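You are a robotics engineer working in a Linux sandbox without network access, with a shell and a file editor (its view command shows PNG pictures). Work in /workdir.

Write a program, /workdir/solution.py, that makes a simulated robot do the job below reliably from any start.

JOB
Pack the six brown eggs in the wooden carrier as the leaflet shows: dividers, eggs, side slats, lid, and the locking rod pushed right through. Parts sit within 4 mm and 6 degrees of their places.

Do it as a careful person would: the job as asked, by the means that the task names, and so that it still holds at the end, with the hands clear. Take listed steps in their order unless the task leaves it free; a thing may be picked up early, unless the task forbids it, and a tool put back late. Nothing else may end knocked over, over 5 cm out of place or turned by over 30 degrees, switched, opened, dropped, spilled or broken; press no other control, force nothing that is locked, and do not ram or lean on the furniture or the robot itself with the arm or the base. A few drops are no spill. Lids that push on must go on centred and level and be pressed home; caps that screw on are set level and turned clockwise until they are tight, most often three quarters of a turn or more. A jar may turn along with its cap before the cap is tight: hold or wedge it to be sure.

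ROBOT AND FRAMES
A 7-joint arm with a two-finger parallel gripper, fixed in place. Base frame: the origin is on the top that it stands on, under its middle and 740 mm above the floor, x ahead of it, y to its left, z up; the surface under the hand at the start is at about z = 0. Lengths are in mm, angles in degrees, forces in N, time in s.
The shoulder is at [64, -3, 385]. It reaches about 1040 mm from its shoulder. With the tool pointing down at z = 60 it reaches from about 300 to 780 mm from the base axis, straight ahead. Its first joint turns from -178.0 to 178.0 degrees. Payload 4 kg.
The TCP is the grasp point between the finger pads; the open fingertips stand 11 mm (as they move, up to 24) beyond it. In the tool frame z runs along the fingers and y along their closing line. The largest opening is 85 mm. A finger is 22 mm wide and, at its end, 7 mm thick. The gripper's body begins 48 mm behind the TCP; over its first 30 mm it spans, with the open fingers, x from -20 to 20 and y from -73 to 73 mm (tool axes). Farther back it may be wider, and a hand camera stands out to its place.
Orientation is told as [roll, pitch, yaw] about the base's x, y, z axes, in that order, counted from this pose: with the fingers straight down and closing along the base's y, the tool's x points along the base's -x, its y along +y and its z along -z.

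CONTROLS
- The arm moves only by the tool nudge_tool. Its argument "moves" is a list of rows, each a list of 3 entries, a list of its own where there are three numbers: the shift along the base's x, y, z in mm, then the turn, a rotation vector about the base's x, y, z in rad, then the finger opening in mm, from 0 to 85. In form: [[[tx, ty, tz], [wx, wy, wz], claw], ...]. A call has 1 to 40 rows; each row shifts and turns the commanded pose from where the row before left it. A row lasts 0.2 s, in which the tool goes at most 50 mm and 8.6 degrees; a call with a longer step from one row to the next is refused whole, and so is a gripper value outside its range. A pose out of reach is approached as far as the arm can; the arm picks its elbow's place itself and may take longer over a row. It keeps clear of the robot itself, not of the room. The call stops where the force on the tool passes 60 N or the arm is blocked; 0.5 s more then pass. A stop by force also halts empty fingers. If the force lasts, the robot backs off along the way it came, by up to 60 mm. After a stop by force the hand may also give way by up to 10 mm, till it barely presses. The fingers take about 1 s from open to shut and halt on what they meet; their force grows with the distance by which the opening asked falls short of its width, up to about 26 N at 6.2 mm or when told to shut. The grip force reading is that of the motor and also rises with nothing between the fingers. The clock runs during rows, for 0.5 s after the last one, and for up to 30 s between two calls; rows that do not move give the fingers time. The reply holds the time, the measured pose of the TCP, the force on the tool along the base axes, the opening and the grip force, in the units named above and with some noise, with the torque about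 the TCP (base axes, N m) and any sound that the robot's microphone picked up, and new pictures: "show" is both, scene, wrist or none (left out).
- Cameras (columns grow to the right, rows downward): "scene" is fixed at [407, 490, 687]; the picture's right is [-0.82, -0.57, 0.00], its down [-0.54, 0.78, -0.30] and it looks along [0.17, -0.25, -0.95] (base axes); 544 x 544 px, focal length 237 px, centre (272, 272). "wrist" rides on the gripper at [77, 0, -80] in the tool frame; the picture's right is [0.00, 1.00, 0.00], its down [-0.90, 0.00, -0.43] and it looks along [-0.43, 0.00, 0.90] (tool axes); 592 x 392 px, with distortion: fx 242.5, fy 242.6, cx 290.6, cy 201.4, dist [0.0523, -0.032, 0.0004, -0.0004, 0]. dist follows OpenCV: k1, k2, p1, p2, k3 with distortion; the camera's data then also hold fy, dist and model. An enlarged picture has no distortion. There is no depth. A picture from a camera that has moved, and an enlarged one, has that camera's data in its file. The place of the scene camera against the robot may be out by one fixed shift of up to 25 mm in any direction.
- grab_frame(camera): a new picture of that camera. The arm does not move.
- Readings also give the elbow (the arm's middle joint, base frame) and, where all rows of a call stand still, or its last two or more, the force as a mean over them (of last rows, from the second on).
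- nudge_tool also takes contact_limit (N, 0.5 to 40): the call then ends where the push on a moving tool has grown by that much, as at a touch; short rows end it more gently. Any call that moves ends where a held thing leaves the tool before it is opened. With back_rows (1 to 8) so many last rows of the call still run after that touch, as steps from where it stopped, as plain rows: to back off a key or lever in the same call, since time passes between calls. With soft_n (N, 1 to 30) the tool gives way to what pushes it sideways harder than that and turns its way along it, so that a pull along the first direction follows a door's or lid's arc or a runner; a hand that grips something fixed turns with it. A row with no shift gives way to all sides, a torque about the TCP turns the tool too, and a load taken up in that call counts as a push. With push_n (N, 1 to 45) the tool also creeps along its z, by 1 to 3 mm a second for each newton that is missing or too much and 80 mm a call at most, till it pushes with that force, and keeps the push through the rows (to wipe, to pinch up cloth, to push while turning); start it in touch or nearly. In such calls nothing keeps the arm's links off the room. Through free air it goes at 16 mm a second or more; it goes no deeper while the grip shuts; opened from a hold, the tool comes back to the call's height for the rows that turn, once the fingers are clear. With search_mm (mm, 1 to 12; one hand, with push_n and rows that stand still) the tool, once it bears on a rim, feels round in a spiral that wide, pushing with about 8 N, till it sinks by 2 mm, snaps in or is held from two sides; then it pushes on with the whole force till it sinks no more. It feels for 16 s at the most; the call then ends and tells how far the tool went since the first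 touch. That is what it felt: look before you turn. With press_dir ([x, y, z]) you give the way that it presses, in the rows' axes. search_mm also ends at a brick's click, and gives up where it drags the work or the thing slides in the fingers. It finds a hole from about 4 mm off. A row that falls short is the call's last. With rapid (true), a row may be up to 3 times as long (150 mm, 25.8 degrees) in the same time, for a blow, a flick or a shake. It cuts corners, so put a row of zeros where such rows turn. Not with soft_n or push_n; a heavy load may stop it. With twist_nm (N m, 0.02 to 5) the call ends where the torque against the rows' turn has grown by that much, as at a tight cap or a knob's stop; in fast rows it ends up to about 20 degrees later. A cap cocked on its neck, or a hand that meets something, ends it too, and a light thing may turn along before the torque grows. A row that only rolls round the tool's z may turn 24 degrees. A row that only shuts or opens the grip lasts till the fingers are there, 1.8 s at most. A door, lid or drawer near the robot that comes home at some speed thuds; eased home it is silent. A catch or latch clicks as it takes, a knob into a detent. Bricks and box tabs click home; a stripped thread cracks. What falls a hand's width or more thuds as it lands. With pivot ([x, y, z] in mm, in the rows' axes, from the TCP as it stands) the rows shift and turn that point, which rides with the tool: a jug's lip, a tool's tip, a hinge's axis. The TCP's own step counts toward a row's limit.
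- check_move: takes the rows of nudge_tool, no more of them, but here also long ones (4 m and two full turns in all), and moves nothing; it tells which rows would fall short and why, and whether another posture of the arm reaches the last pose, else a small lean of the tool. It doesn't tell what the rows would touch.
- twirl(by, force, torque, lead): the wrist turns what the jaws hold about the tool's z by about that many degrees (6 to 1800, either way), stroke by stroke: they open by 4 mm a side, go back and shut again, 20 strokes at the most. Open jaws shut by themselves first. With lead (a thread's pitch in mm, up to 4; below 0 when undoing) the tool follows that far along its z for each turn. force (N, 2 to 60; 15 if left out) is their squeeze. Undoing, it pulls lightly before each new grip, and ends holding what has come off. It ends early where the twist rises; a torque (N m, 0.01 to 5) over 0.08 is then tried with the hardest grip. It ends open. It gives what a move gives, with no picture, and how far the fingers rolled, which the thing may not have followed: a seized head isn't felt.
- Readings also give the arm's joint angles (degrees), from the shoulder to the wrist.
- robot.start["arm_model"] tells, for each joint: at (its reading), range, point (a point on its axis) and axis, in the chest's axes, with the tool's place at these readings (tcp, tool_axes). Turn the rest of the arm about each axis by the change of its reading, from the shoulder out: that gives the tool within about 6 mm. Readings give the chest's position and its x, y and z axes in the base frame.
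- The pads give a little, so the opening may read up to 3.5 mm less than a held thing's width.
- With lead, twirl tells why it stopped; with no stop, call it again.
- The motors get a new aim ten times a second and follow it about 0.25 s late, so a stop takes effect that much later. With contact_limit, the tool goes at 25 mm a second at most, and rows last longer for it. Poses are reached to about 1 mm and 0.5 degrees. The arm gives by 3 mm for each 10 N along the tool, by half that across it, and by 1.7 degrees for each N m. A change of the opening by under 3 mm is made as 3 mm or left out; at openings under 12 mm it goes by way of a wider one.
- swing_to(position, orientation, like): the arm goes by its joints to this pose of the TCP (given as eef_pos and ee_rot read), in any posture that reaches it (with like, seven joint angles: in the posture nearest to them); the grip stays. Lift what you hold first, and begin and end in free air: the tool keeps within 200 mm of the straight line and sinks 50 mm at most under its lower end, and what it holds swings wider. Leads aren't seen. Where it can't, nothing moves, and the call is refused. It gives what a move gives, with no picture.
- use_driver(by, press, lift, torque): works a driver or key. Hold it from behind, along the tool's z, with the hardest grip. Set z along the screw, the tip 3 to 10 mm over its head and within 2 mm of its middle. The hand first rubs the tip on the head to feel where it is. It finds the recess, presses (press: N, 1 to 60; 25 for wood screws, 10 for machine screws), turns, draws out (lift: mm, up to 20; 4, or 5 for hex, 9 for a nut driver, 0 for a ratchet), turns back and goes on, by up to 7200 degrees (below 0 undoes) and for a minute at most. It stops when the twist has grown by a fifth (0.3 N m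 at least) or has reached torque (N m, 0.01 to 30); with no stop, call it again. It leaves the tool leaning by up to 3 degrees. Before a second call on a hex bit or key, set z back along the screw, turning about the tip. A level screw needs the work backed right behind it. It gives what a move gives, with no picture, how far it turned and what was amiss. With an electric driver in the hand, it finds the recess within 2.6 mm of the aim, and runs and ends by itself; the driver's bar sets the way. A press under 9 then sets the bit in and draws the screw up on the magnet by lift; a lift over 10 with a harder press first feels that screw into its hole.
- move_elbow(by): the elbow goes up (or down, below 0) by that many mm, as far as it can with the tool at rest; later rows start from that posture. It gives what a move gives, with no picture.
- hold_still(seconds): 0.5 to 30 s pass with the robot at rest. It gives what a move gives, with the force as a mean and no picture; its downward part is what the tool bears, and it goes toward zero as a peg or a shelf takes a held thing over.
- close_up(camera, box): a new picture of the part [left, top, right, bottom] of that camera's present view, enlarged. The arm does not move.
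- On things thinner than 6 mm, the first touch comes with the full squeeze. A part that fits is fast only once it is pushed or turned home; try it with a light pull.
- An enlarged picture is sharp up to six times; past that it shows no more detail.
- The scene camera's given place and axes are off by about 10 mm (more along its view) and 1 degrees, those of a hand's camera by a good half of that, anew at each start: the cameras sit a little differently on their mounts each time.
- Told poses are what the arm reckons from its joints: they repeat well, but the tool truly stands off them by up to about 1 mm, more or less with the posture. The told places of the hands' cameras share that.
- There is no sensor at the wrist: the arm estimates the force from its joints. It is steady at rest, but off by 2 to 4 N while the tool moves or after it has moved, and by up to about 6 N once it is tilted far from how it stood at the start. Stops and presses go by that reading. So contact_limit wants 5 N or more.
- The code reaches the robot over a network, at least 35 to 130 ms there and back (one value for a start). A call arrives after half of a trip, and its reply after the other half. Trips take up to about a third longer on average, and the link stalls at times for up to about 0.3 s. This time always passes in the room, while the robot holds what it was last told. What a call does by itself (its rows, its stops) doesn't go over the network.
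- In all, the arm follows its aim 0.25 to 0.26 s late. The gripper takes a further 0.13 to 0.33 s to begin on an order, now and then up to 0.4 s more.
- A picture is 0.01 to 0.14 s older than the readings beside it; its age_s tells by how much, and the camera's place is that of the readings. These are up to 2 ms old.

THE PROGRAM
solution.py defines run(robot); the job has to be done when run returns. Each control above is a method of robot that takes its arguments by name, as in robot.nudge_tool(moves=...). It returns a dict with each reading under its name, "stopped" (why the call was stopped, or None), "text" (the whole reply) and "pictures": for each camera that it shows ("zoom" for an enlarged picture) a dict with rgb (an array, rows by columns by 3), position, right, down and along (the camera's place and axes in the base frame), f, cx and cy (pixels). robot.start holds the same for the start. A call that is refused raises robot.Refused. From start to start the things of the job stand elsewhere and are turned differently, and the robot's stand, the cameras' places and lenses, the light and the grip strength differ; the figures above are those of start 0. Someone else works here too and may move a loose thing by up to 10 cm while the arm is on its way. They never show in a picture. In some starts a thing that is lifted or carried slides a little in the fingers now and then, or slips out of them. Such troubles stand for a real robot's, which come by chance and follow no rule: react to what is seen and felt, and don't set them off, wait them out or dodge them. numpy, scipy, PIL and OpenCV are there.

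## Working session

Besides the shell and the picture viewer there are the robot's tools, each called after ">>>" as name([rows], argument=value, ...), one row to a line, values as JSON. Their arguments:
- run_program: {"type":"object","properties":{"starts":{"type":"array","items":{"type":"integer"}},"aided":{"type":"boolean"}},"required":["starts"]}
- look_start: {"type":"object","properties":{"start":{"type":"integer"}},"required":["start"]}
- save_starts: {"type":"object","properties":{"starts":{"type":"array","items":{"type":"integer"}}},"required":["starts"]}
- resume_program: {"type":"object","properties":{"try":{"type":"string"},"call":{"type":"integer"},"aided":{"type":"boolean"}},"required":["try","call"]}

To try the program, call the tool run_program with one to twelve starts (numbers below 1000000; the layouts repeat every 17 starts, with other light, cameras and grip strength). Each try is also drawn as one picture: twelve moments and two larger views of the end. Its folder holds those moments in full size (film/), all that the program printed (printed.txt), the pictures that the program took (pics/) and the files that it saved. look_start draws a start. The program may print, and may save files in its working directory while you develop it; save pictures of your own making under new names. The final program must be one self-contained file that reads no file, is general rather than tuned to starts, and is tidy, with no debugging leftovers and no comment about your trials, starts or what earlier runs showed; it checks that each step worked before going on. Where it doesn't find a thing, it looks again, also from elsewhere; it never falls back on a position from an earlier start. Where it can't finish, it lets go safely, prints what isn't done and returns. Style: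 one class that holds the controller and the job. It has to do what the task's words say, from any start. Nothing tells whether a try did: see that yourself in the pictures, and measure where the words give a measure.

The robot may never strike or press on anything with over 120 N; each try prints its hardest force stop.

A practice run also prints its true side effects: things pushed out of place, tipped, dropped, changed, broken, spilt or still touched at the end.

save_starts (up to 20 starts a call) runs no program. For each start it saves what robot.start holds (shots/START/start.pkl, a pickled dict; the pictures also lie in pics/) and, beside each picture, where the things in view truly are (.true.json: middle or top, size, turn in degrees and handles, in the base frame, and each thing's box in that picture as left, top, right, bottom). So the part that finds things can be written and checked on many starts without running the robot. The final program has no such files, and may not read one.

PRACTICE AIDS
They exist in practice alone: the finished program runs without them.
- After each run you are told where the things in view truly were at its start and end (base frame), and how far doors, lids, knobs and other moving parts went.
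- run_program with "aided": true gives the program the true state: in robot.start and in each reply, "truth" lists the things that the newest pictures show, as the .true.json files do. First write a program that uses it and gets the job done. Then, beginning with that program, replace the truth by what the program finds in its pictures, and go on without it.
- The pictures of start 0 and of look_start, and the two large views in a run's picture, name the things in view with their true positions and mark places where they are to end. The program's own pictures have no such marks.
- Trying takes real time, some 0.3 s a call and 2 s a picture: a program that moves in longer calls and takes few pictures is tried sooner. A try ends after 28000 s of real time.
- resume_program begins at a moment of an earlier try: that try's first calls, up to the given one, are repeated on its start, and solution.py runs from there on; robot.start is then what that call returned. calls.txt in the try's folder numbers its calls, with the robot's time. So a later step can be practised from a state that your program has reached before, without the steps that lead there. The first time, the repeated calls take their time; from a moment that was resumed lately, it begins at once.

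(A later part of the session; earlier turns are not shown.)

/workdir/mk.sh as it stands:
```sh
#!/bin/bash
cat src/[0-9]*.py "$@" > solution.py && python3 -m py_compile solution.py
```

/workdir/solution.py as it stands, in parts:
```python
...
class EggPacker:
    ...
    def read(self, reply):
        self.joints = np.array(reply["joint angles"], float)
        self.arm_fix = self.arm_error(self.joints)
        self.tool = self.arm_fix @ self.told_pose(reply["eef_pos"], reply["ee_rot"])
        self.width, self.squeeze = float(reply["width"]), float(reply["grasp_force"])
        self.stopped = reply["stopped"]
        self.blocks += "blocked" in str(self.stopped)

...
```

```bash
cd /workdir && sed -n 420,804p src/5_job.py
```

```text
            released = egg.pose
            if self.see_eggs([egg]) or self.lean_of(egg.pose) > 25:
                raise RuntimeError("it did not stay upright in its cell")
            # An egg that is let go beside the middle of its cup rolls there: the next is aimed that way.
            rolled = (egg.pose - released)[:3, 2] @ self.carrier.pose[:3, :2]
            self.egg_trim = np.clip(self.egg_trim + 6 * np.clip(rolled, -0.06, 0.06), -1, 1)
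            if self.is_seated(egg, seat):
                return
            # Each new grip is a risk to the egg, so the margin that is asked for shrinks.
            self.egg_lean = min(self.egg_lean + 0.1, MOST_LEAN)
        raise RuntimeError("it keeps leaning in its cell")

    def see_eggs(self, eggs):
        """Measures eggs in their cells from three slanting sides. Gives those that were not to be seen."""
        shots = []
        for turn, tilt in ((-15, -5), (-90, -15), (-160, -5)):
            self.see_carrier([self.look_at(self.carrier, self.yaw_of(self.carrier.pose) + turn, 260, tilt)])
            shots.append([self.shoot(self.corners_of(egg)) for egg in eggs])
        shots.append([self.scene_shot(egg) for egg in eggs])
        return [egg for egg, *views in zip(eggs, *shots) if not self.refine(egg, views, (3, 3, 1, 12, 12, 0.01), 5)]

    def straighten_eggs(self):
        """Looks over the packed eggs, and packs anew any that has been jolted out of its seat."""
        for _ in range(12):
            eggs = [thing for thing in self.things if thing.kind == "egg"]
            unseen = self.see_eggs(eggs)
            amiss = unseen or [egg for egg in eggs if not self.is_seated(egg, egg.seat)]
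            if not amiss:
                return
            seat, amiss[0].seat = amiss[0].seat, None
            if unseen:
                self.look_over("egg")
            self.pack("egg", self.place_egg, seat, [(self.carrier.pose @ seat)[:3, 3]])
        raise RuntimeError("an egg keeps leaning in its cell")

    def on_board(self, egg):
        in_cup = self.lean_of(egg.pose) < 10 and abs(egg.pose[2, 3] - RESTS["egg"][0][0]) < 3.5
        return in_cup and not self.in_carrier(egg)

    def study_egg(self, egg):
        """Looks closely at an egg from two sides, which tells whether it stands or lies, and where its point is."""
        shots = [self.look_at(egg, self.bearing_of(egg.pose[:3, 3]), 220, 20, aside) for aside in (-90, 90)]
        lying = [self.pose(egg.pose[:3, 3], heading, 70) for heading in range(0, 360, 60)]
        fits = []
        for egg.pose in (egg.pose, self.upended("egg", egg.pose), *lying):
            for span in (10, 4):
                egg.pose, support = self.fit(egg, shots, (6, 6, 6, 25, 25, 0.01), span)
            fits.append((support + 0.05 * egg.pose[2, 2], egg.pose))
        support, egg.pose = max(fits, key=lambda each: each[0])
        if support < 0.45:
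            raise RuntimeError("it has rolled away")

    def fetch_egg(self, egg, seat):
        if self.mishaps or not self.on_board(egg):
            self.study_egg(egg)
        for _ in range(4):
            if not self.on_board(egg):
                self.stand_egg(egg)
                self.study_egg(egg)
        bearing = self.bearing_of(egg.pose[:3, 3])
        self.upright_egg(egg, bearing)
        tilt = next((each for each in range(0, 45, 2)
                     if self.reachable(self.raised(self.egg_grasp(egg, bearing, each), 30))), None)
        if tilt is None or not self.on_board(egg):
            raise RuntimeError("it does not stand within reach")
        self.approach(egg, self.inv(egg.pose) @ self.egg_grasp(egg, bearing, tilt), 56, (4, 4, 0.3, 0.01, 0.01, 0.01))
        self.take(egg, self.egg_grasp(egg, bearing, tilt), 37.5)
        side = np.sign((self.inv(self.carrier.pose) @ egg.pose)[1, 3])
        self.carry_low(self.over(self.pose((max(seat[0, 3], 0), 105 * side, EGG_SEAT_Z))))
        self.see_held(self.shapes["egg"].corners)
        self.carry_low(self.over_cup(seat))

    def carry_low(self, target):
        """Carries the held egg to above the target, gently and no higher than it takes to clear all things."""
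        egg = self.held
        shell = self.apply(egg.in_hand, self.shapes["egg"].edges[:, :3])
        for height in np.linspace(135, TRAVEL_Z + 5, 6):
            start, end = self.overhead(self.command, height), self.overhead(target, height)
            if all(min(self.gap(self.apply(tool, shell), egg), self.clearance(tool, self.width, egg)) > 3
                   for tool in self.line(start, end, 8)):
                break
        self.reach(start, 8)
        self.reach(end, 12)

    def fallen_egg_grasp(self, egg):
        """A grip on a fallen egg, at best round its waist and from its point; with its width and the opening."""
        def cost(grip):
            tool, short = grip
            _, across, along = egg.pose[:3, 2] @ tool[:3, :3]
            return along + 2 * abs(across) + short / 20 + 0.5 * tool[2, 2] + random.uniform(0, 0.06 * self.mishaps)

        # Mishaps blur the choice, so that a grip that has failed is not tried for ever.
        random = np.random.default_rng(self.mishaps)
        grips = [(self.backed(self.hand(egg.pose[:3, 3], heading, tilt), self.tip_length(41) + short), short)
                 for heading, tilt, short in product(range(0, 360, 10), range(-20, 41, 10), (-5, 3, 8, 12.5))]
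        for tool, _ in sorted(grips, key=cost):
            grasp = self.inv(egg.pose) @ tool
            _, across, along = self.apply(self.inv(grasp), self.egg_outline(1000 * grasp[:3, 0], 180)[:, :3]).T
            if self.free(tool, np.ptp(across) + 8, egg):
                return grasp, np.ptp(across[along < self.tip_length(41)]) - 1.5, np.ptp(across) + 8
        raise RuntimeError("it lies where the fingers cannot get at it")

    def stand_egg(self, egg):
        """Takes a fallen egg, and stands it as upright as it can in a free cup of the egg board."""
        board = self.find("board")
        grasp, thickness, opening = self.fallen_egg_grasp(egg)
        self.approach(egg, grasp, opening, (3, 3, 3, 3, 3, 0.01))
        self.take(egg, egg.pose @ grasp, thickness)
        self.lift(70)
        shots = [self.shoot(self.apply(self.tool @ egg.in_hand, self.shapes["egg"].corners)), self.scene_shot(egg)]
        self.refine(egg, shots, (4, 4, 4, 15, 15, 0.01), 6)
        egg.in_hand = self.inv(self.tool) @ egg.pose
        cups = [cup for cup in self.apply(board.pose, PLACES["board"]) if self.gap(cup[None], egg) > 19]
        cups.sort(key=np.linalg.norm)
        for share, turn, cup in product(np.linspace(1, 0, 9), sorted(range(-120, 121, 30), key=abs), cups):
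            pose = self.hand((0, 0, 0), self.bearing_of(cup) + turn) @ egg.in_hand
            pose[:3, 3] = cup
            tool = self.turned(pose, share * self.turn_between(pose[:3, 2], (0, 0, 1)), cup) @ self.inv(egg.in_hand)
            if self.free(tool, opening, egg, 3):
                break
        else:
            raise RuntimeError("there is no free cup to stand it in")
        self.travel(self.raised(tool, 35))
        self.move(tool, 5, contact_limit=8)
        self.let_go(opening)

    def regrip_egg(self, egg):
        """Takes a leaning egg up from its cup again, with the hand leaning half as far."""
        heading = self.yaw_of(self.carrier.pose)
        self.upright_egg(egg, heading)
        egg.pose[2, 3] = EGG_SEAT_Z
        roll, pitch, _ = np.clip(self.turn_of(self.pose(yaw=-heading) @ egg.pose) / 2, -7, 7)
        grasps = [self.egg_grasp(egg, heading, -pitch * share, roll * share) for share in (1, 0.5, 0)]
        tool = next((each for each in grasps if self.clearance(each, 49, egg) > 0.5), grasps[-1])
        self.grip(49)
        self.travel(self.raised(tool, 40))
        self.take(egg, tool, 37.5)
        self.lift(20)

    def over_cup(self, seat):
        """The tool pose that sets the held egg in its cup, as upright and as low as the room for the hand allows."""
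        upright = self.over(self.pose((*self.egg_trim, -0.5)) @ seat)
        centre, axes = self.apply(upright, self.held.in_hand[:3, 3]), self.carrier.pose[:3, :3]
        back = self.turn_of(self.hand((0, 0, 0), self.yaw_of(self.carrier.pose)) @ self.inv(upright)) @ axes
        shares = np.linspace(0, 1, 6)
        options = [(back * (first, second, 1), rise)
                   for first, second, rise in product(shares, shares, (0, 1, 2, 4, 7, 11))]
        for turn, rise in sorted(options, key=lambda option: np.hypot(*option[0][:2]) + 8 * option[1]):
            tool = self.raised(self.turned(upright, axes @ turn, centre), rise)
            if all(self.clearance(self.raised(tool, by), 45, self.held) > -0.3 for by in (-1.2, 20)):
                return tool
        raise RuntimeError("it lies too deep in the fingers")

    def seat_egg(self, seat):
        """Measures the held egg above its cell, where both cameras see it well, and sets it down."""
        self.reach(self.raised(self.over_cup(seat), 40), 8, contact_limit=10)
        self.see_held(self.shapes["egg"].corners)
        tool = self.over_cup(seat)
        if not all(self.move(self.raised(tool, by), 5, contact_limit=9) for by in (35, 2.5)):
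            raise RuntimeError("it met something on its way into the cell")
        self.settle(self.raised(tool, 2.5), [self.held.in_hand[:3, 3]], (0.3, 0.3, 0.5))
        self.move(self.raised(self.command, -2.5))
        self.let_go(45)

    # ------------------------------------------------------------- lid and rod

    def place_lid(self, lid, seat):
        grips = [(-90, 0, 16)] + [(0, tilt, 69.4) for tilt in range(0, 31, 5)]
        for (heading, tilt, thickness), turn in ((grip, turn) for grip in grips for turn in (0, 180)):
            grasp = self.backed(self.hand((0, 0, 10 + tilt / 5), heading, tilt), self.tip_length(thickness))
            if self.reachable(self.raised(lid.pose @ self.pose(yaw=turn) @ grasp, 30)):
                lid.pose = lid.pose @ self.pose(yaw=turn)
                break
        else:
            raise RuntimeError("it is out of reach")
        opening = min(OPEN, thickness + 20)
        self.approach(lid, grasp, opening)
        self.take(lid, lid.pose @ grasp, thickness)
        self.lift(30)
        mouth = POST_Z - END_WALL_Z
        for attempt in range(4):
            self.bring(seat, mouth + 8, self.shapes["lid"].corners)
            self.settle(self.over(seat, mouth + 2), self.apply(lid.in_hand, [(-85, 0, 0), (85, 0, 0)]), (0.4, 0.4, 1))
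            self.ease_down(mouth + 3, 0.6 * attempt * self.carrier.pose[:3, 0])
            if self.tool[2, 3] < self.over(seat, 4)[2, 3]:
                self.let_go(opening)
                return self.check_seated(lid, seat)
            self.lift(self.over(seat, mouth + 12)[2, 3] - self.command[2, 3])
        raise RuntimeError("it does not go down over the posts")

    def rod_seat(self, tip, pitch=0.0, yaw=0.0):
        """The rod's pose in the carrier with its tip at that x, slanted about the first bore."""
        return self.pose((-90, 0, BORE_Z), yaw, pitch) @ self.pose((tip - 25, 0, 0))

    def tip_of(self, pose):
        """Where in the carrier the tip of a rod at that pose is."""
        return self.apply(self.inv(self.carrier.pose) @ pose, (115, 0, 0))

    def threaded(self, thing):
        """Whether the thing is a rod that passes through the carrier's first bore."""
        along, *aside = self.apply(self.inv(thing.pose) @ self.carrier.pose, (-90, 0, BORE_Z))
        return thing.kind == "rod" and abs(along) < 115 and np.hypot(*aside) < 5

    def unrolled(self, pose):
        return self.pose(pose[:3, 3], self.yaw_of(pose), -np.degrees(np.arcsin(pose[2, 0])))

    def rolled(self, pose, grasp, rod, room):
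        """The rod's pose, rolled no farther than it takes for the hand to have reach and room; else None."""
        poses = (self.unrolled(pose) @ self.pose(roll=roll)
                 for roll in sorted(range(-40, 41, 4), key=lambda angle: abs(angle - 1) * (1 + (angle < 0))))
        return next((each for each in poses if self.free(each @ grasp, ROD_OPENING, rod, room)), None)

    def rod_grasp(self, rod):
        """A grip for which there is reach and room, as near the rod's middle as may be."""
        deep = product([(10, 8)], (0, -10), (-10, 5, 20, 35))
        shallow = sorted(product([(6, 1), (3, 1)], (0, -10, -20, 15), (-10, 5, 20, 35, 48, 60)), key=lambda o: o[2])
        for (depth, room), tilt, along in chain(deep, shallow):
            grasp = self.backed(self.hand((along, 0, 0), 0, tilt), self.tip_length(12) - depth)
            pose = self.rolled(rod.pose, grasp, rod, room)
            if pose is not None:
                rod.pose = pose
                return grasp
        raise RuntimeError("it is out of reach")

    def place_rod(self, rod, seat):
        if not self.threaded(rod):
            self.start_rod(rod)
        for _ in range(5):
            tip = self.see_rod(rod)
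            if tip > self.apply(seat, (115, 0, 0))[0] - 1.7:
                return
            self.advance_rod(rod, tip)
        raise RuntimeError("it does not go right through")

    def start_rod(self, rod):
        """Takes the rod by its middle, slides it into the first post and leaves it hanging there."""
        grasp = self.rod_grasp(rod)
        self.approach(rod, grasp, ROD_OPENING, (4, 3, 3, 0.01, 1, 1))
        self.take(rod, rod.pose @ grasp, 12)
        self.lift(28)
        # The knob may lie under the plate that the robot stands on.
        overlap = self.corners_of(self.stand)[:, 0].max() + 15 - self.corners_of(rod)[:, 0].min()
        self.move(self.pose((max(overlap, 0), 0, 0)) @ self.command, 10, contact_limit=10)
        zoom = [(20, 0, 0), (140, 0, 20), (140, 0, -20)]
        for _ in range(4):
            self.check_carrier()
            before = self.rolled(self.carrier.pose @ self.rod_seat(-105), grasp, rod, 3)
            if before is None:
                raise RuntimeError("there is no room for it before the carrier")
            roll = self.inv(self.carrier.pose @ self.rod_seat(-105)) @ before
            self.bring(self.rod_seat(-105) @ roll, 0, zoom)
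            tip_and_middle = self.apply(rod.in_hand, [(115, 0, 0), (0, 0, 0)])
            self.settle(self.over(self.rod_seat(-99) @ roll), tip_and_middle, (2, 0.5, 0.5))
            if all(self.feed_rod(rod, self.rod_seat(tip) @ roll, zoom) for tip in (-83, -60)):
                tip = 4 + rod.in_hand[0, 3]
                if self.move(self.over(self.rod_seat(tip) @ roll), 5, contact_limit=10):
                    self.move(self.over(self.rod_seat(tip, -7) @ roll))
                    return self.let_go(ROD_OPENING)
            self.reach(self.over(self.rod_seat(-108) @ roll), 5)
        raise RuntimeError("it does not go into the first post")

    def feed_rod(self, rod, seat, zoom):
        """Moves the rod on. Tells whether its tip is in the bore, with neither carrier nor rod having given way."""
        if not self.move(self.over(seat), 2, contact_limit=9):
            return False
        shots, known = self.held_shots(zoom), self.carrier.pose
        if self.shows_carrier(shots[1]):
            steady = self.see_carrier(shots[1:]) and self.farthest_shift(self.carrier, known) < 4
        else:
            support = self.fit(self.carrier, shots[:1], (1.5, 1.5, 0.3, 0.03, 0.03, 0.3), 3)[1]
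            steady = support > 0.3 or not self.shows_carrier(shots[0])
        return steady and self.tip_of(self.fit(rod, shots, (12, 0.5, 1, 0.01, 1, 0.3), 16)[0])[0] > -91

    def see_rod(self, rod):
        """Measures the rod in the carrier from the side. Gives the x of its tip."""
        shots = [self.look_at(rod, self.yaw_of(self.carrier.pose) - 90, 230, 20),
                 self.shoot(self.corners_of(self.carrier)), self.scene_shot(rod)]
        if not self.see_carrier(shots, 10):
            raise RuntimeError("the carrier is no longer where it was")
        tip, fits = self.tip_of(rod.pose)[0], []
        for pitch in (-8, 0):
            rod.pose = self.carrier.pose @ self.rod_seat(tip, pitch)
            fits.append(self.fit(rod, shots, (15, 4, 3, 0.01, 3, 4), 16))
        rod.pose, support = max(fits, key=lambda each: each[1])
        if support < 0.45:
            raise RuntimeError("it is not to be seen in the carrier")
        rod.pose = self.unrolled(rod.pose)
        return self.tip_of(rod.pose)[0]

    def advance_rod(self, rod, tip):
        """Takes the rod between the posts, where the camera sees its tip, and feeds it through the second post."""
        for along in (37, 45, 53, 62, 72, 82, 92, 99, 106, 20):
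            tool = self.backed(rod.pose @ self.hand((along, 0, 0), 0), self.tip_length(12) - 7)
            if tip - 115 + along > -68 and self.clearance(tool, ROD_OPENING, rod) > 0.3:
                break
        else:
            raise RuntimeError("there is no room to take it between the posts")
        self.grip(ROD_OPENING)
        self.travel(self.backed(tool, 40))
        self.take(rod, tool, 12)
        rod.origin = None
        if tip < 79:
            self.move(self.over(self.rod_seat(tip)), 2, contact_limit=12)
        for _ in range(3 if tip < 88 else 0):
            self.reach(self.over(self.rod_seat(79)), 4, contact_limit=10)
            self.see_held([(along + 20, 0, 0), (135, 0, 20), (135, 0, -20)])
            if np.linalg.norm(self.tip_of(rod.pose)[1:] - (0, BORE_Z)) < 1.2:
                break
        self.move(self.over(self.rod_seat(min(110.8, 185 - along))), 2, contact_limit=9)
        self.let_go(ROD_OPENING)

    # ----------------------------------------------------------------- the job

    def put_back(self):
        """Sets what is still held down where it was taken from, and draws the open hand back."""
        part = self.held
        if self.holding() and part.origin is not None:
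            tool = part.origin @ self.inv(part.in_hand)
            with suppress(RuntimeError, self.robot.Refused):
                if np.linalg.norm((tool - self.tool)[:3, 3]) > 25:
                    self.travel(self.raised(tool, 90))
                if self.move(self.raised(tool, 10), 5, contact_limit=8):
                    self.ease_down(10, 1.3 * tool[:3, 1])
        self.let_go(self.width + 10 if part else self.claw)

    def pack(self, kind, place, seat, last_seen=()):
        """Finds a part and puts it in its seat. After a mishap it looks at everything anew and begins again."""
        while self.mishaps < MOST_MISHAPS:
            part = self.find(kind, last_seen)
            start = self.middle_of(part)
            try:
                if not self.is_seated(part, seat):
                    place(part, seat)
                part.seat = seat
                return
            except (RuntimeError, self.robot.Refused) as trouble:
                print(f"Trouble with the {NAMES[kind]}: {trouble}.")
                self.mishaps += 1
                if self.blocks > 1:
                    raise RuntimeError("something unknown is in the way of the arm") from trouble
                if self.held:
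                    part.pose = self.tool @ part.in_hand
                places = [self.middle_of(part), start]
                self.put_back()
                places += [self.middle_of(thing) for thing in [part, *self.loose(kind)]]
                last_seen = [np.array([*point[:2], 30]) for point in places]
                self.look_over(kind)
        raise RuntimeError(f"the {NAMES[kind]} could not be put in its place")

    def look_over(self, kind):
        """Forgets where the loose parts of a kind and their holder were, and checks on the carrier and the rest."""
        self.forget([thing for thing in self.things if thing.seat is None
                     and HOLDERS.get(thing.kind, thing.kind) in (HOLDERS.get(kind, kind), "rod rest")])
        with suppress(RuntimeError):
            self.check_carrier()
        # The hand keeps clear of a known thing, and it is not mistaken for a fallen part.
        for other in ("rack", "rod", "lid", "board"):
            if other != kind:
                self.follow_leads(other, self.tiles, RESTS[other][:1])
        for rod in self.loose("rod"):
            self.things.append(self.thing("rod rest", self.pose((*rod.pose[:2, 3], 0), self.yaw_of(rod.pose))))

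    def run(self):
        steps = [("long", self.place_plate, self.pose((0, 0, FLOOR_Z)))]
        steps += [("short", self.place_plate, self.pose((x, 0, FLOOR_Z), -90)) for x in (-NOTCH_X, NOTCH_X)]
        steps += [("egg", self.place_egg, self.pose((*cell, EGG_SEAT_Z))) for cell in CELLS]
        steps += [("slat", self.place_plate, self.pose((0, y, CELL_WALL_Z))) for y in (GROOVE_Y, -GROOVE_Y)]
        steps += [("lid", self.place_lid, self.pose((0, 0, END_WALL_Z))), ("rod", self.place_rod, self.rod_seat(111))]
        try:
            self.move(self.overhead(self.command, SWING_Z))
            self.study_carrier()
            while steps:
                self.pack(*steps[0])
                if [step[0] for step in steps[:2]] == ["egg", "slat"]:
                    self.straighten_eggs()
                steps.pop(0)
            print("The carrier is packed and locked.")
        except (RuntimeError, self.robot.Refused) as trouble:
            print(f"Stopped: {trouble}. Not done: {', '.join(NAMES[step[0]] for step in steps)}.")
            self.put_back()
        self.move(self.overhead(self.command, 260))


def run(robot):
    EggPacker(robot).run()
```

```bash
cd /workdir && cat tail.py | head -150; cat var.py; cat tmp/lt2.py; cat fl2.sh
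```

```text
import pickle as _pk, traceback as _tb
np.set_printoptions(suppress=True, precision=2, linewidth=200)
_N = {"carrier": "egg carrier", "long": "long divider", "short": "short divider", "slat": "side slat", "egg": "brown egg", "lid": "carrier lid", "rod": "locking rod"}
def _six(T): return np.array([*T[:3, 3], *Rotation.from_matrix(T[:3, :3]).as_euler("ZYX", degrees=True)])
def _moved(s, t, T): t.pose = T; return t
def _who(): return [f.name for f in _tb.extract_stack() if f.name not in ("fit", "refine", "_who")][-1]
class _Spy:
    def __init__(s, robot):
        s.r = robot; s.start = robot.start; s.Refused = robot.Refused; s.n = 0; s.truth = robot.start.get("truth") or []; s.seen = set(); s.note(s.truth, False)
    def note(s, truth, show=True):
        for t in truth or []:
            key = (t["name"], *t["centre"], t["tilt"])
            if not any(o[0] == key[0] and np.abs(np.subtract(o[1:], key[1:])).max() < 2 for o in s.seen):
                s.seen.add(key)
                if show: print("   TRUTH", t["name"], [int(c) for c in t["centre"]], t["yaw"], t["tilt"])
    def __getattr__(s, name):
        def call(**k):
            s.n += 1
            try: r = getattr(s.r, name)(**k)
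            except s.Refused as e: print("REFUSED", name, str(k)[:200], e); raise
            if "eef_pos" in r:
                extra = {a: b for a, b in r.items() if a not in ("stopped", "text", "time_s", "eef_pos", "ee_rot", "ft_force", "torque", "width", "grasp_force", "joint angles", "elbow", "chest position", "chest axes", "pictures", "truth", "mean force") and "joints allow" not in a}
                print(f" #{s.n} {name[:5]} t{r['time_s']} p{r['eef_pos']} r{r['ee_rot']} F{r['ft_force']} M{r['torque']} w{r['width']} g{r['grasp_force']} q{[int(a) for a in r['joint angles']]}", r["stopped"] or "", extra or "")
            if r.get("truth") and r.get("pictures"): s.truth = r["truth"]; s.note(s.truth)
            return r
        return call
class Dev(EggPacker):
    shots = []
    def shoot(s, *a, **k):
        sh = super().shoot(*a, **k); sh.id = len(s.shots)
        s.shots.append(dict(vars(sh), smooth={}, rgb=None, fits=[], call=s.robot.n, truth=s.robot.truth, held=s.held and (s.held.kind, s.held.in_hand), fix=dict(s.camera_fix), things=[(t.kind, t.pose.copy()) for t in s.things])); return sh
    def fit(s, thing, shots, spread, span):
        T0 = thing.pose; T, sup = super().fit(thing, shots, spread, span)
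        if not getattr(s, "quiet", False):
            print(f"  fit {thing.kind} {[h.id for h in shots]} {_who()} sup {sup:.2f} ev {EggPacker.evidence(s, _moved(s, thing, T), shots) if _who() in ("approach", "check_seated", "see_rod") else 0:.2f}{_moved(s, thing, T0) and ""} d{_six(s.inv(thing.pose) @ T)} -> {_six(T)}", ("hand " + str(_six(np.diag([1, -1, -1, 1]) @ s.inv(s.tool) @ T))) if thing is s.held else "")
            for h in shots: s.shots[h.id]["fix"] = dict(s.camera_fix); s.shots[h.id]["fits"].append((thing.kind, T, s.visible_edges(thing, T, h)))
        return T, sup
    def settle(s, *a, **k):
        n = s.robot.n; e = super().settle(*a, **k); print("  settle", s.robot.n - n, e.round(2).tolist()); return e
    def _q(name):
        def f(s, *a, **k):
            was = getattr(s, "quiet", False); s.quiet = True
            try: return getattr(EggPacker, name)(s, *a, **k)
            finally: s.quiet = was
        return f
    def calibrate(s, shots):
        s.quiet = True; ok = super().calibrate(shots); s.quiet = False; print("CAL", ok, _six(s.camera_fix["wrist"]), _six(s.carrier.pose)); return ok
    def apparent_carrier(s, shot):
        was = getattr(s, "quiet", False); s.quiet = True; r = super().apparent_carrier(shot); s.quiet = was
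        if not was: print("CAL scene", shot.id, round(r[1], 2))
        return r
    def note(s, guesses, shots, spread, *a):
        n = len(s.things); s.quiet = True; s.log = []; super().note(guesses, shots, spread, *a); s.quiet = False
        print("  cand", [h.id for h in shots], *[f"{k}:{sup:.2f}{[int(v) for v in _six(T)]}".replace(" ", "") for sup, k, T in sorted(s.log, key=lambda e: -e[0])[:9]])
        for t in s.things[n:]:
            print("  noted", t.kind, _six(t.pose))
            for h in shots: s.shots[h.id]["fits"].append((t.kind, t.pose, s.visible_edges(t, t.pose, h)))
    cands = []
    def evidence(s, thing, shots, *a):
        v = super().evidence(thing, shots, *a)
        m = s.middle_of(thing); name = dict(_N, rack="slotted board", board="egg board")[thing.kind]
        d = min([np.linalg.norm(m - t["centre"]) for h in shots for t in s.shots[h.id]["truth"] if t["name"] == name] + [999])
        s.cands.append(dict(kind=thing.kind, pose=thing.pose, shots=[h.id for h in shots], v=v, d=d, things=[(t.kind, t.pose.copy()) for t in s.things]))
        if not s.quiet: print("  evid", thing.kind, round(v, 2)); return v
        if not any(T is thing.pose for _, _, T in s.log): s.log.append((v, thing.kind + "*" * int(d < 3.5), thing.pose))
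        if ORACLE: v = 0.6 + v / 3 if d < (3.5 if s.carrier else 15) else 0
        return v
    dropped = {}
    def bring(s, seat, by, zoom):
        kind = s.held.kind; key = (kind, len([t for t in s.things if t.seat is not None]))
        rng = np.random.default_rng(int(abs(s.views["scene"]["position"][0]) * 100) + key[1] + SEED)
        if key not in s.dropped and rng.random() < DROPS.get(kind, 0):
            s.dropped[key] = 1; u = rng.uniform(0, 1); s.move(s.raised(s.command, u * (TRAVEL_Z - s.command[2, 3])))
            print("DROP", kind, round(u, 2), s.tool[:3, 3], "call", s.robot.n); s.claw = min(85, s.width + 9); s.move(s.raised(s.command, 25), 8); raise RuntimeError("dropped")
        s.dropped[key] = 1
        return super().bring(seat, by, zoom)
    def carry_low(s, target):
        key = ("egg", len([t for t in s.things if t.seat is not None]))
        rng = np.random.default_rng(int(abs(s.views["scene"]["position"][0]) * 100) + key[1] + SEED)
        if key not in s.dropped and rng.random() < DROPS.get("egg", 0):
            s.dropped[key] = 1; u = rng.uniform(0.35, 1.0); L = s.line(s.command, target, 5); super().carry_low(L[int(u * len(L))])
            if LOW: s.move(s.raised(s.command, -75), 5, contact_limit=6); s.move(s.raised(s.command, 3))
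            c = s.claw; print("DROP egg", round(u, 2), s.tool[:3, 3], "call", s.robot.n); s.grip(min(85, s.width + 10)); s.move(s.overhead(s.command, 140)); s.grip(c); raise RuntimeError("dropped")
        s.dropped[key] = 1; super().carry_low(target); print("  carried at", s.tool[2, 3])
    def lay_on_post(s, *a): print("LAY_ON_POST call", s.robot.n); return super().lay_on_post(*a)
    def stand_egg(s, *a): print("STAND_EGG call", s.robot.n); return super().stand_egg(*a)
    def survey(s, turn): print("SURVEY", turn); return super().survey(turn)
    def find(s, kind, last_seen=()): print("FIND", kind, len(last_seen)); return super().find(kind, last_seen)
    def find_carrier(s): print("REFIND carrier"); return super().find_carrier()
    def pack(s, kind, place, seat, *a):
        if kind not in KINDS: return
        try: super().pack(kind, place, seat, *a)
        except RuntimeError as e:
            if not DROPS: raise
            raise
        t = next(t for t in s.things if t.seat is seat); print("RESULT", kind, _six(s.inv(s.carrier.pose @ seat) @ t.pose), "call", s.robot.n)
def run(robot):
    d = Dev(_Spy(robot))
    try: d.run()
    except Exception:
        print("ERROR", _tb.format_exc().replace("\n", " | ")[-330:]); d.robot.grab_frame(camera="scene"); d.shoot()
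    _pk.dump(d.cands, open("cands.pkl", "wb")); _pk.dump(robot.start, open("start.pkl", "wb")); _pk.dump(d.shots, open("shots.pkl", "wb")); print(" \n" * 1500)
KINDS = ("long", "short", "egg", "slat", "lid", "rod")
ORACLE = False
SEED = 0
LOW = False
DROPS = {}
import pickle,sys,glob,re,numpy as np
for d in sorted(x for a in sys.argv[1:] for x in glob.glob(f"runs/{a}_start*")):
    txt=open(d+"/printed.txt").read()
    R=[(k,int(c)) for k,c in re.findall(r'RESULT (\w+) .* call (\d+)',txt)]
    if not any(k=='lid' for k,c in R): continue
    egg=max(c for k,c in R if k=='egg'); sl=[c for k,c in R if k=='slat']; lid=[c for k,c in R if k=='lid'][0]
    S=pickle.load(open(d+"/shots.pkl","rb"))
    ph={}
    for sh in S:
        c=sh['call']
        if c<egg-6: continue
        p=0 if c<sl[0]-14 else 1 if c<lid-8 else 2 if c<lid+45 else 3
        for t in sh['truth']:
            if t['name']=='brown egg':
                key=next((k for k in ph if np.hypot(k[0]-t['centre'][0],k[1]-t['centre'][1])<25),tuple(t['centre'][:2]))
                ph.setdefault(key,['.']*4)[p]=str(t['tilt'])
    print(d[5:],' '.join(''.join(v) if all(len(x)==1 for x in v) else '/'.join(v) for k,v in sorted(ph.items())))
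#!/bin/bash
# fl2.sh RUN from to [pattern]
awk -v a=$2 -v b=$3 '/^ #/{n=substr($1,2)+0} n>=a && n<=b' runs/$1/printed.txt | grep -E "${4:-.}" | grep -v '^ *$' | sed -E 's/  */ /g; s/ M\[[^]]*\]//; s/ q\[[^]]*\]//; s/ ev 0.00//; s/ t[0-9.]+ / /; s/; the commanded.*//; s/\[ /[/g; s/, /,/g; s/(\.[0-9])[0-9]+/\1/g' | cut -c1-${5:-150}
```

```bash
cd /workdir; ./fl2.sh 042_start144 714 735 '.' 260 | head -60
```

```text
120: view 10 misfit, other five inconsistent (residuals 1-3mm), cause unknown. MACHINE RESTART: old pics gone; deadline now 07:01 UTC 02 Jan
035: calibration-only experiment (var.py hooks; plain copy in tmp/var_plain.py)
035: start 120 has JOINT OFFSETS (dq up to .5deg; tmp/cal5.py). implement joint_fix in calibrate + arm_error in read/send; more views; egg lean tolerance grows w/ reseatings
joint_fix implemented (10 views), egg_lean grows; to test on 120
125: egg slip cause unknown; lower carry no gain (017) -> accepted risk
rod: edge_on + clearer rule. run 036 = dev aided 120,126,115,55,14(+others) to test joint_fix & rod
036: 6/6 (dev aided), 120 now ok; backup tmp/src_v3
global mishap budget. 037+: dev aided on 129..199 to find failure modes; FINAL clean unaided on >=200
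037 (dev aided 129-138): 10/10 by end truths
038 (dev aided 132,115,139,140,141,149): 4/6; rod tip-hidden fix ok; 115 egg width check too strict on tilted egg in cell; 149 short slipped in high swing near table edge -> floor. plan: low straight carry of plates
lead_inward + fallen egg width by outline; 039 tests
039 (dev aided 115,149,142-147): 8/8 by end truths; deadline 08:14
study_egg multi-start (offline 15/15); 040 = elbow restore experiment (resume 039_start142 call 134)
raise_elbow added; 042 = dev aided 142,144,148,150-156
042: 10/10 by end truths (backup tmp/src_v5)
 #716 nudge p[469.9,79.5,170.2] r[0.1,0.4,113.9] F[-0.2,1.5,-1.6] w16.1 g28.5 
 TRUTH carrier lid [470,80,151] 24.0 0
 fit carrier [238,239,240] see_carrier sup 0.9 d[-0.1 -0.2 -0.0 -0. -0. 0. ] -> [470.2 80.6 -0.0 23.7 -0. 0. ] 
 fit lid [238,239,240] see_held sup 0.9 d[0.2 0.1 -0.0 -0.0 0.0 0.1] -> [470.0 80.2 135.9 23.9 0.0 -0.1] hand [-0.4 0.2 -34.5 89.9 0.0 0.2]
 fit lid [238,239,240] see_held sup 0.9 d[0.1 0.0 -0.0 -0.0 0. 0.2] -> [469.9 80.1 135.9 23.9 0.0 -0.0] hand [-0.3 0.1 -34.6 89.9 0. 0.3]
 fit lid [238,239] see_held sup 0.8 d[0.0 -0.1 -0.1 -0.0 -0.1 0.1] -> [469.9 79.9 135.8 23.8 -0.0 -0.1] hand [-0.1 0.0 -34.6 89.9 -0.1 0.2 ]
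 #720 nudge p[470.3,80.0,164.6] r[0.1,0.4,113.9] F[0.7,1.3,-2.1] w16.1 g28.1 
 #721 nudge p[470.1,80.0,163.8] r[0.1,0.4,113.9] F[0.1,0.7,-2.1] w16.1 g28.0 
 settle 2 [[0.3,-0.1,-0.6],[0.0,-0.1,-0.4]]
 #722 nudge p[470.2,80.3,106.6] r[0.1,0.3,113.9] F[0.9,0.4,1.8] w16.1 g28.5 
 #723 nudge p[470.3,80.2,106.6] r[0.1,0.3,113.9] F[0.3,0.1,-1.3] w36.3 g0.0 
 #724 nudge p[470.3,79.9,145.5] r[0.1,0.3,113.9] F[0.9,0.9,-1.2] w36.3 g0.1 
 #725 nudge p[470.2,80.2,195.0] r[0.1,0.3,113.9] F[0.2,-0.8,-1.6] w36.3 g0.2 
 #726 swing p[469.8,105.2,201.2] r[0.1,11.8,113.8] F[-0.7,0.7,-0.1] w36.3 g0.1 
 #727 swing p[447.8,129.1,208.3] r[0.2,24.8,114.0] F[0.1,-1.6,-1.4] w36.3 g0.0 
 TRUTH brown egg [429,31,35] 58.0 3
 TRUTH brown egg [406,83,35] 68.0 7
 TRUTH brown egg [459,107,35] 62.0 3
 TRUTH brown egg [512,130,35] 65.0 6
 TRUTH carrier lid [470,81,87] 24.0 0
 fit carrier [241,242] see_carrier sup 0.8 d[0.4 0.5 -0.0 -0.1 0. 0. ] -> [470.4 81.3 -0.0 23.6 0. 0. ] 
 fit lid [241,242] check_seated sup 0.8 ev 0.7 d[-0.5 -0.3 0.3 0.2 0.0 0.1] -> [470.1 80.8 72.6 23.8 0.0 0.1] 
RESULT lid [-0.5 -0.3 0.3 0.2 0.0 0.1] call 729
FIND rod 0
 #730 nudge p[447.8,129.1,208.3] r[-0.3,25.1,113.8] F[0.2,-1.3,-2.2] w25.3 g0.1 
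 #731 swing p[452.5,153.0,204.5] r[-2.8,13.3,152.2] F[0.4,-0.3,-0.9] w25.3 g0.1 
 #732 swing p[402.1,151.8,200.9] r[-4.4,6.2,175.8] F[-0.3,-1.6,-0.9] w25.3 g0.0 
 #733 swing p[250.5,41.4,194.9] r[-8.0,-10.1,-131.3] F[0.4,0.4,-1.5] w25.3 g0.1 
 #734 nudge p[249.9,41.5,171.3] r[-8.0,-10.1,-131.3] F[0.3,0.2,-1.4] w25.3 g0.0 
 fit rod [243] approach sup 0.9 ev 0.6 d[-0.6 0.1 -0.5 0.0 -0.0 -0. ] -> [226.5 25.2 27.7 47.4 -0.0 8. ] 
```

```bash
cd /workdir && grep -n "^72[0-5]" runs/042_start144/calls.txt | cut -c1-200; cat > tmp/lidexp.py <<'EOF'
import numpy as np
FAST = True
def run(robot):
    def show(tag, r):
        t = robot.grab_frame(camera="scene").get("truth") or []
        t += robot.grab_frame(camera="wrist").get("truth") or []
        e = {tuple(int(round(c / 20)) for c in x["centre"][:2]): x["tilt"] for x in t if x["name"] == "brown egg"}
        c = [x["centre"] for x in t if x["name"] in ("egg carrier", "carrier lid")][:2]
        print(tag, r["eef_pos"], r["ft_force"], r["stopped"], [e[k] for k in sorted(e)], c)
    show("start", robot.start)
    row = lambda dz, w=7.0: [[0, 0, dz], [0, 0, 0], w]
    r = robot.nudge_tool(moves=[row(-0.2 - 0.1 * (k % 2)) for k in range(24)] + [row(-3.9)] * 12, contact_limit=9)
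    show("above", r)
    r = robot.nudge_tool(moves=[row(-2.95)] * 2 if FAST else [row(-0.5)] * 12, contact_limit=9)
    show("landed", r)
    r = robot.nudge_tool(moves=[row(0, 36)] * 3)
    show("opened", r)
    r = robot.nudge_tool(moves=[row(8, 36)] * 5 + [row(0, 36)])
    show("up", r)
EOF
cp tmp/lidexp.py solution.py
```

```text
720:720 1249.3 s nudge_tool
721:721 1250.5 s nudge_tool
722:722 1259.0 s nudge_tool
723:723 1261.0 s nudge_tool
724:724 1262.8 s nudge_tool
725:725 1264.3 s nudge_tool
```

>>> resume_program(try="042_start144", call=721, aided=true)

```text
start 144: the program ran to its end; ended at 1264 s after 14 calls; force stops 0; side effects: none; picture: runs/043_start144/film.png
truly, at the start (base frame, mm): egg carrier middle [470.0, 81.0, 64.0], turned 24.0 degrees; long divider middle [319.0, -140.0, 24.0], turned 29.0 degrees; short divider middle [358.0, -210.0, 24.0], turned 29.0 degrees; side slat middle [299.0, -106.0, 26.0], turned 29.0 degrees; short divider middle [338.0, -175.0, 24.0], turned 29.0 degrees; side slat middle [279.0, -71.0, 26.0], turned 29.0 degrees; brown egg middle [642.0, 147.0, 37.0], turned 49.0 degrees; brown egg middle [691.0, 203.0, 37.0], turned 49.0 degrees; brown egg middle [741.0, 259.0, 37.0], turned 49.0 degrees; brown egg middle [698.0, 97.0, 37.0], turned 49.0 degrees; brown egg middle [748.0, 153.0, 37.0], turned 49.0 degrees; brown egg middle [797.0, 210.0, 37.0], turned 49.0 degrees; carrier lid middle [626.0, 390.0, 15.0], turned 21.0 degrees; locking rod middle [227.0, 25.0, 28.0], turned -43.0 degrees; carrier leaflet middle [238.0, 292.0, 133.0], turned 49.0 degrees; egg board middle [719.0, 178.0, 7.0], turned 49.0 degrees
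truly, at the end (base frame, mm): egg carrier middle [470.0, 81.0, 64.0], turned 24.0 degrees; side slat middle [494.0, 27.0, 56.0], turned 24.0 degrees; carrier lid middle [470.0, 81.0, 87.0], turned 24.0 degrees; locking rod middle [227.0, 25.0, 28.0], turned -43.0 degrees; rod rest middle [226.0, 25.0, 15.0], turned 47.0 degrees; egg board middle [719.0, 178.0, 7.0], turned 49.0 degrees; slotted board middle [319.0, -141.0, 9.0], turned 29.0 degrees; carrier leaflet middle [238.0, 292.0, 133.0], turned 49.0 degrees
start [470.4, 80.3, 163.7] [0.1, 0.7, -2.1] None [4, 2, 0, 1, 3, 3] [[470.0, 81.0, 64.0], [470.0, 80.0, 144.0]]
above [469.7, 80.1, 111.6] [-0.1, 0.2, -2.3] None [] [[470.0, 81.0, 64.0], [470.0, 80.0, 92.0]]
landed [470.1, 80.1, 106.8] [1.3, -0.5, 3.1] None [] [[470.0, 81.0, 64.0], [470.0, 81.0, 87.0]]
opened [470.2, 80.2, 105.8] [1.9, 0.9, 0.6] None [] [[470.0, 81.0, 64.0], [470.0, 81.0, 87.0]]
up [470.3, 80.0, 145.6] [0.0, 1.4, -1.2] None [] [[470.0, 81.0, 64.0], [470.0, 81.0, 87.0]]
```

```bash
cd /workdir && cat > tmp/lidexp.py <<'EOF'
import numpy as np
MODE = "fast"
def run(robot):
    def show(tag, r):
        t = robot.grab_frame(camera="scene").get("truth") or []
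        t += robot.grab_frame(camera="wrist").get("truth") or []
        e = {tuple(int(round(c / 20)) for c in x["centre"][:2]): x["tilt"] for x in t if x["name"] == "brown egg"}
        print(tag, r["eef_pos"], r["ft_force"], r["stopped"], [(k, e[k]) for k in sorted(e)])
    show("start", robot.start)
    row = lambda dz, w=7.0: [[0, 0, dz], [0, 0, 0], w]
    first = [row(-0.2 - 0.1 * (k % 2)) for k in range(24)]
    if MODE == "fast":
        r = robot.nudge_tool(moves=first + [row(-3.8)] * 14, contact_limit=9)
    else:
        r = robot.nudge_tool(moves=first + [row(-3.9)] * 12, contact_limit=9)
        r = robot.nudge_tool(moves=[row(-0.5)] * 12, contact_limit=9)
    print(r["eef_pos"], r["ft_force"])
    r = robot.nudge_tool(moves=[row(0, 36)] * 3)
    r = robot.nudge_tool(moves=[row(8, 36)] * 5 + [row(0, 36)])
    r = robot.nudge_tool(moves=[row(16.5, 36)] * 3 + [row(0, 36)])
    r = robot.swing_to(position=[447.8, 129.1, 208.3], orientation=[0.2, 24.8, 114.0], like=r["joint angles"])
    show("end", r)
EOF
cp tmp/lidexp.py solution.py
```

```text
(no output)
```

>>> resume_program(try="042_start144", call=721, aided=true)

```text
start 144: the program ran to its end; ended at 1267 s after 9 calls; force stops 0; side effects: none; picture: runs/044_start144/film.png
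truly, at the start (base frame, mm): egg carrier middle [470.0, 81.0, 64.0], turned 24.0 degrees; long divider middle [319.0, -140.0, 24.0], turned 29.0 degrees; short divider middle [358.0, -210.0, 24.0], turned 29.0 degrees; side slat middle [299.0, -106.0, 26.0], turned 29.0 degrees; short divider middle [338.0, -175.0, 24.0], turned 29.0 degrees; side slat middle [279.0, -71.0, 26.0], turned 29.0 degrees; brown egg middle [642.0, 147.0, 37.0], turned 49.0 degrees; brown egg middle [691.0, 203.0, 37.0], turned 49.0 degrees; brown egg middle [741.0, 259.0, 37.0], turned 49.0 degrees; brown egg middle [698.0, 97.0, 37.0], turned 49.0 degrees; brown egg middle [748.0, 153.0, 37.0], turned 49.0 degrees; brown egg middle [797.0, 210.0, 37.0], turned 49.0 degrees; carrier lid middle [626.0, 390.0, 15.0], turned 21.0 degrees; locking rod middle [227.0, 25.0, 28.0], turned -43.0 degrees; carrier leaflet middle [238.0, 292.0, 133.0], turned 49.0 degrees; egg board middle [719.0, 178.0, 7.0], turned 49.0 degrees
truly, at the end (base frame, mm): egg carrier middle [470.0, 81.0, 64.0], turned 24.0 degrees; side slat middle [494.0, 27.0, 56.0], turned 24.0 degrees; carrier lid middle [470.0, 80.0, 87.0], turned 24.0 degrees; locking rod middle [227.0, 25.0, 28.0], turned -43.0 degrees; carrier leaflet middle [238.0, 292.0, 133.0], turned 49.0 degrees; rod rest middle [226.0, 25.0, 15.0], turned 47.0 degrees; egg board middle [719.0, 178.0, 7.0], turned 49.0 degrees; slotted board middle [319.0, -141.0, 9.0], turned 29.0 degrees
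start [470.4, 80.3, 163.7] [0.1, 0.7, -2.1] None [((21, 2), 2), ((24, 3), 1), ((27, 4), 3)]
[470.0, 80.1, 106.7] [0.1, 1.8, 1.2]
end [447.3, 129.2, 208.1] [-0.2, 1.1, -1.5] None []
```

```bash
cd /workdir && sed 's/MODE = "fast"/MODE = "slow"/' tmp/lidexp.py > solution.py
```

```text
(no output)
```

>>> resume_program(try="042_start144", call=721, aided=true)

```text
start 144: the program ran to its end; ended at 1269 s after 10 calls; force stops 0; side effects: none; picture: runs/045_start144/film.png
truly, at the start (base frame, mm): egg carrier middle [470.0, 81.0, 64.0], turned 24.0 degrees; long divider middle [319.0, -140.0, 24.0], turned 29.0 degrees; short divider middle [358.0, -210.0, 24.0], turned 29.0 degrees; side slat middle [299.0, -106.0, 26.0], turned 29.0 degrees; short divider middle [338.0, -175.0, 24.0], turned 29.0 degrees; side slat middle [279.0, -71.0, 26.0], turned 29.0 degrees; brown egg middle [642.0, 147.0, 37.0], turned 49.0 degrees; brown egg middle [691.0, 203.0, 37.0], turned 49.0 degrees; brown egg middle [741.0, 259.0, 37.0], turned 49.0 degrees; brown egg middle [698.0, 97.0, 37.0], turned 49.0 degrees; brown egg middle [748.0, 153.0, 37.0], turned 49.0 degrees; brown egg middle [797.0, 210.0, 37.0], turned 49.0 degrees; carrier lid middle [626.0, 390.0, 15.0], turned 21.0 degrees; locking rod middle [227.0, 25.0, 28.0], turned -43.0 degrees; carrier leaflet middle [238.0, 292.0, 133.0], turned 49.0 degrees; egg board middle [719.0, 178.0, 7.0], turned 49.0 degrees
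truly, at the end (base frame, mm): egg carrier middle [470.0, 81.0, 64.0], turned 24.0 degrees; side slat middle [494.0, 27.0, 56.0], turned 24.0 degrees; carrier lid middle [470.0, 81.0, 87.0], turned 24.0 degrees; locking rod middle [227.0, 25.0, 28.0], turned -43.0 degrees; carrier leaflet middle [238.0, 292.0, 133.0], turned 49.0 degrees; rod rest middle [226.0, 25.0, 15.0], turned 47.0 degrees; egg board middle [719.0, 178.0, 7.0], turned 49.0 degrees; slotted board middle [319.0, -141.0, 9.0], turned 29.0 degrees
start [470.4, 80.3, 163.7] [0.1, 0.7, -2.1] None [((21, 2), 2), ((24, 3), 1), ((27, 4), 3)]
[470.3, 80.1, 106.8] [-1.7, 1.2, 0.7]
end [447.4, 129.0, 208.3] [-0.4, -0.8, -3.9] None []
```

```bash
cd /workdir && python3 - <<'EOF'
import re
s=open('tmp/lidexp.py').read()
s=s.replace('''        t += robot.grab_frame(camera="wrist").get("truth") or []
''','''        for box in ([170, 80, 410, 320], [220, 130, 360, 270], [200, 60, 380, 240], [200, 160, 380, 340]):
            t += robot.close_up(camera="wrist", box=box).get("truth") or []
''')
open('tmp/lidexp.py','w').write(s)
EOF
cp tmp/lidexp.py solution.py
```

```text
(no output)
```

>>> resume_program(try="042_start144", call=721, aided=true)

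```text
start 144: the program ran to its end; ended at 1268 s after 15 calls; force stops 0; side effects: none; picture: runs/046_start144/film.png
truly, at the start (base frame, mm): egg carrier middle [470.0, 81.0, 64.0], turned 24.0 degrees; long divider middle [319.0, -140.0, 24.0], turned 29.0 degrees; short divider middle [358.0, -210.0, 24.0], turned 29.0 degrees; side slat middle [299.0, -106.0, 26.0], turned 29.0 degrees; short divider middle [338.0, -175.0, 24.0], turned 29.0 degrees; side slat middle [279.0, -71.0, 26.0], turned 29.0 degrees; brown egg middle [642.0, 147.0, 37.0], turned 49.0 degrees; brown egg middle [691.0, 203.0, 37.0], turned 49.0 degrees; brown egg middle [741.0, 259.0, 37.0], turned 49.0 degrees; brown egg middle [698.0, 97.0, 37.0], turned 49.0 degrees; brown egg middle [748.0, 153.0, 37.0], turned 49.0 degrees; brown egg middle [797.0, 210.0, 37.0], turned 49.0 degrees; carrier lid middle [626.0, 390.0, 15.0], turned 21.0 degrees; locking rod middle [227.0, 25.0, 28.0], turned -43.0 degrees; carrier leaflet middle [238.0, 292.0, 133.0], turned 49.0 degrees; egg board middle [719.0, 178.0, 7.0], turned 49.0 degrees
truly, at the end (base frame, mm): egg carrier middle [470.0, 81.0, 64.0], turned 24.0 degrees; side slat middle [494.0, 27.0, 56.0], turned 24.0 degrees; carrier lid middle [470.0, 80.0, 87.0], turned 24.0 degrees; locking rod middle [227.0, 25.0, 28.0], turned -43.0 degrees; carrier leaflet middle [238.0, 292.0, 133.0], turned 49.0 degrees; rod rest middle [226.0, 25.0, 15.0], turned 47.0 degrees; egg board middle [719.0, 178.0, 7.0], turned 49.0 degrees; slotted board middle [319.0, -141.0, 9.0], turned 29.0 degrees
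start [470.4, 80.3, 163.7] [0.1, 0.7, -2.1] None [((21, 2), 2), ((24, 3), 1), ((27, 4), 3)]
[470.0, 80.1, 106.7] [-0.6, 0.3, -0.2]
end [448.0, 129.2, 208.3] [0.3, 0.6, -1.0] None []
```

```bash
cd /workdir && sed 's/MODE = "fast"/MODE = "slow"/' tmp/lidexp.py > solution.py
```

```text
(no output)
```

>>> resume_program(try="042_start144", call=721, aided=true)

```text
start 144: the program ran to its end; ended at 1270 s after 16 calls; force stops 0; side effects: none; picture: runs/047_start144/film.png
truly, at the start (base frame, mm): egg carrier middle [470.0, 81.0, 64.0], turned 24.0 degrees; long divider middle [319.0, -140.0, 24.0], turned 29.0 degrees; short divider middle [358.0, -210.0, 24.0], turned 29.0 degrees; side slat middle [299.0, -106.0, 26.0], turned 29.0 degrees; short divider middle [338.0, -175.0, 24.0], turned 29.0 degrees; side slat middle [279.0, -71.0, 26.0], turned 29.0 degrees; brown egg middle [642.0, 147.0, 37.0], turned 49.0 degrees; brown egg middle [691.0, 203.0, 37.0], turned 49.0 degrees; brown egg middle [741.0, 259.0, 37.0], turned 49.0 degrees; brown egg middle [698.0, 97.0, 37.0], turned 49.0 degrees; brown egg middle [748.0, 153.0, 37.0], turned 49.0 degrees; brown egg middle [797.0, 210.0, 37.0], turned 49.0 degrees; carrier lid middle [626.0, 390.0, 15.0], turned 21.0 degrees; locking rod middle [227.0, 25.0, 28.0], turned -43.0 degrees; carrier leaflet middle [238.0, 292.0, 133.0], turned 49.0 degrees; egg board middle [719.0, 178.0, 7.0], turned 49.0 degrees
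truly, at the end (base frame, mm): egg carrier middle [470.0, 81.0, 64.0], turned 24.0 degrees; side slat middle [494.0, 27.0, 56.0], turned 24.0 degrees; carrier lid middle [470.0, 81.0, 87.0], turned 24.0 degrees; locking rod middle [227.0, 25.0, 28.0], turned -43.0 degrees; carrier leaflet middle [238.0, 292.0, 133.0], turned 49.0 degrees; rod rest middle [226.0, 25.0, 15.0], turned 47.0 degrees; egg board middle [719.0, 178.0, 7.0], turned 49.0 degrees; slotted board middle [319.0, -141.0, 9.0], turned 29.0 degrees
start [470.4, 80.3, 163.7] [0.1, 0.7, -2.1] None [((21, 2), 2), ((24, 3), 1), ((27, 4), 3)]
[470.0, 80.1, 106.7] [-2.9, 0.4, 1.8]
end [447.5, 129.1, 208.3] [0.0, 0.3, -1.6] None []
```

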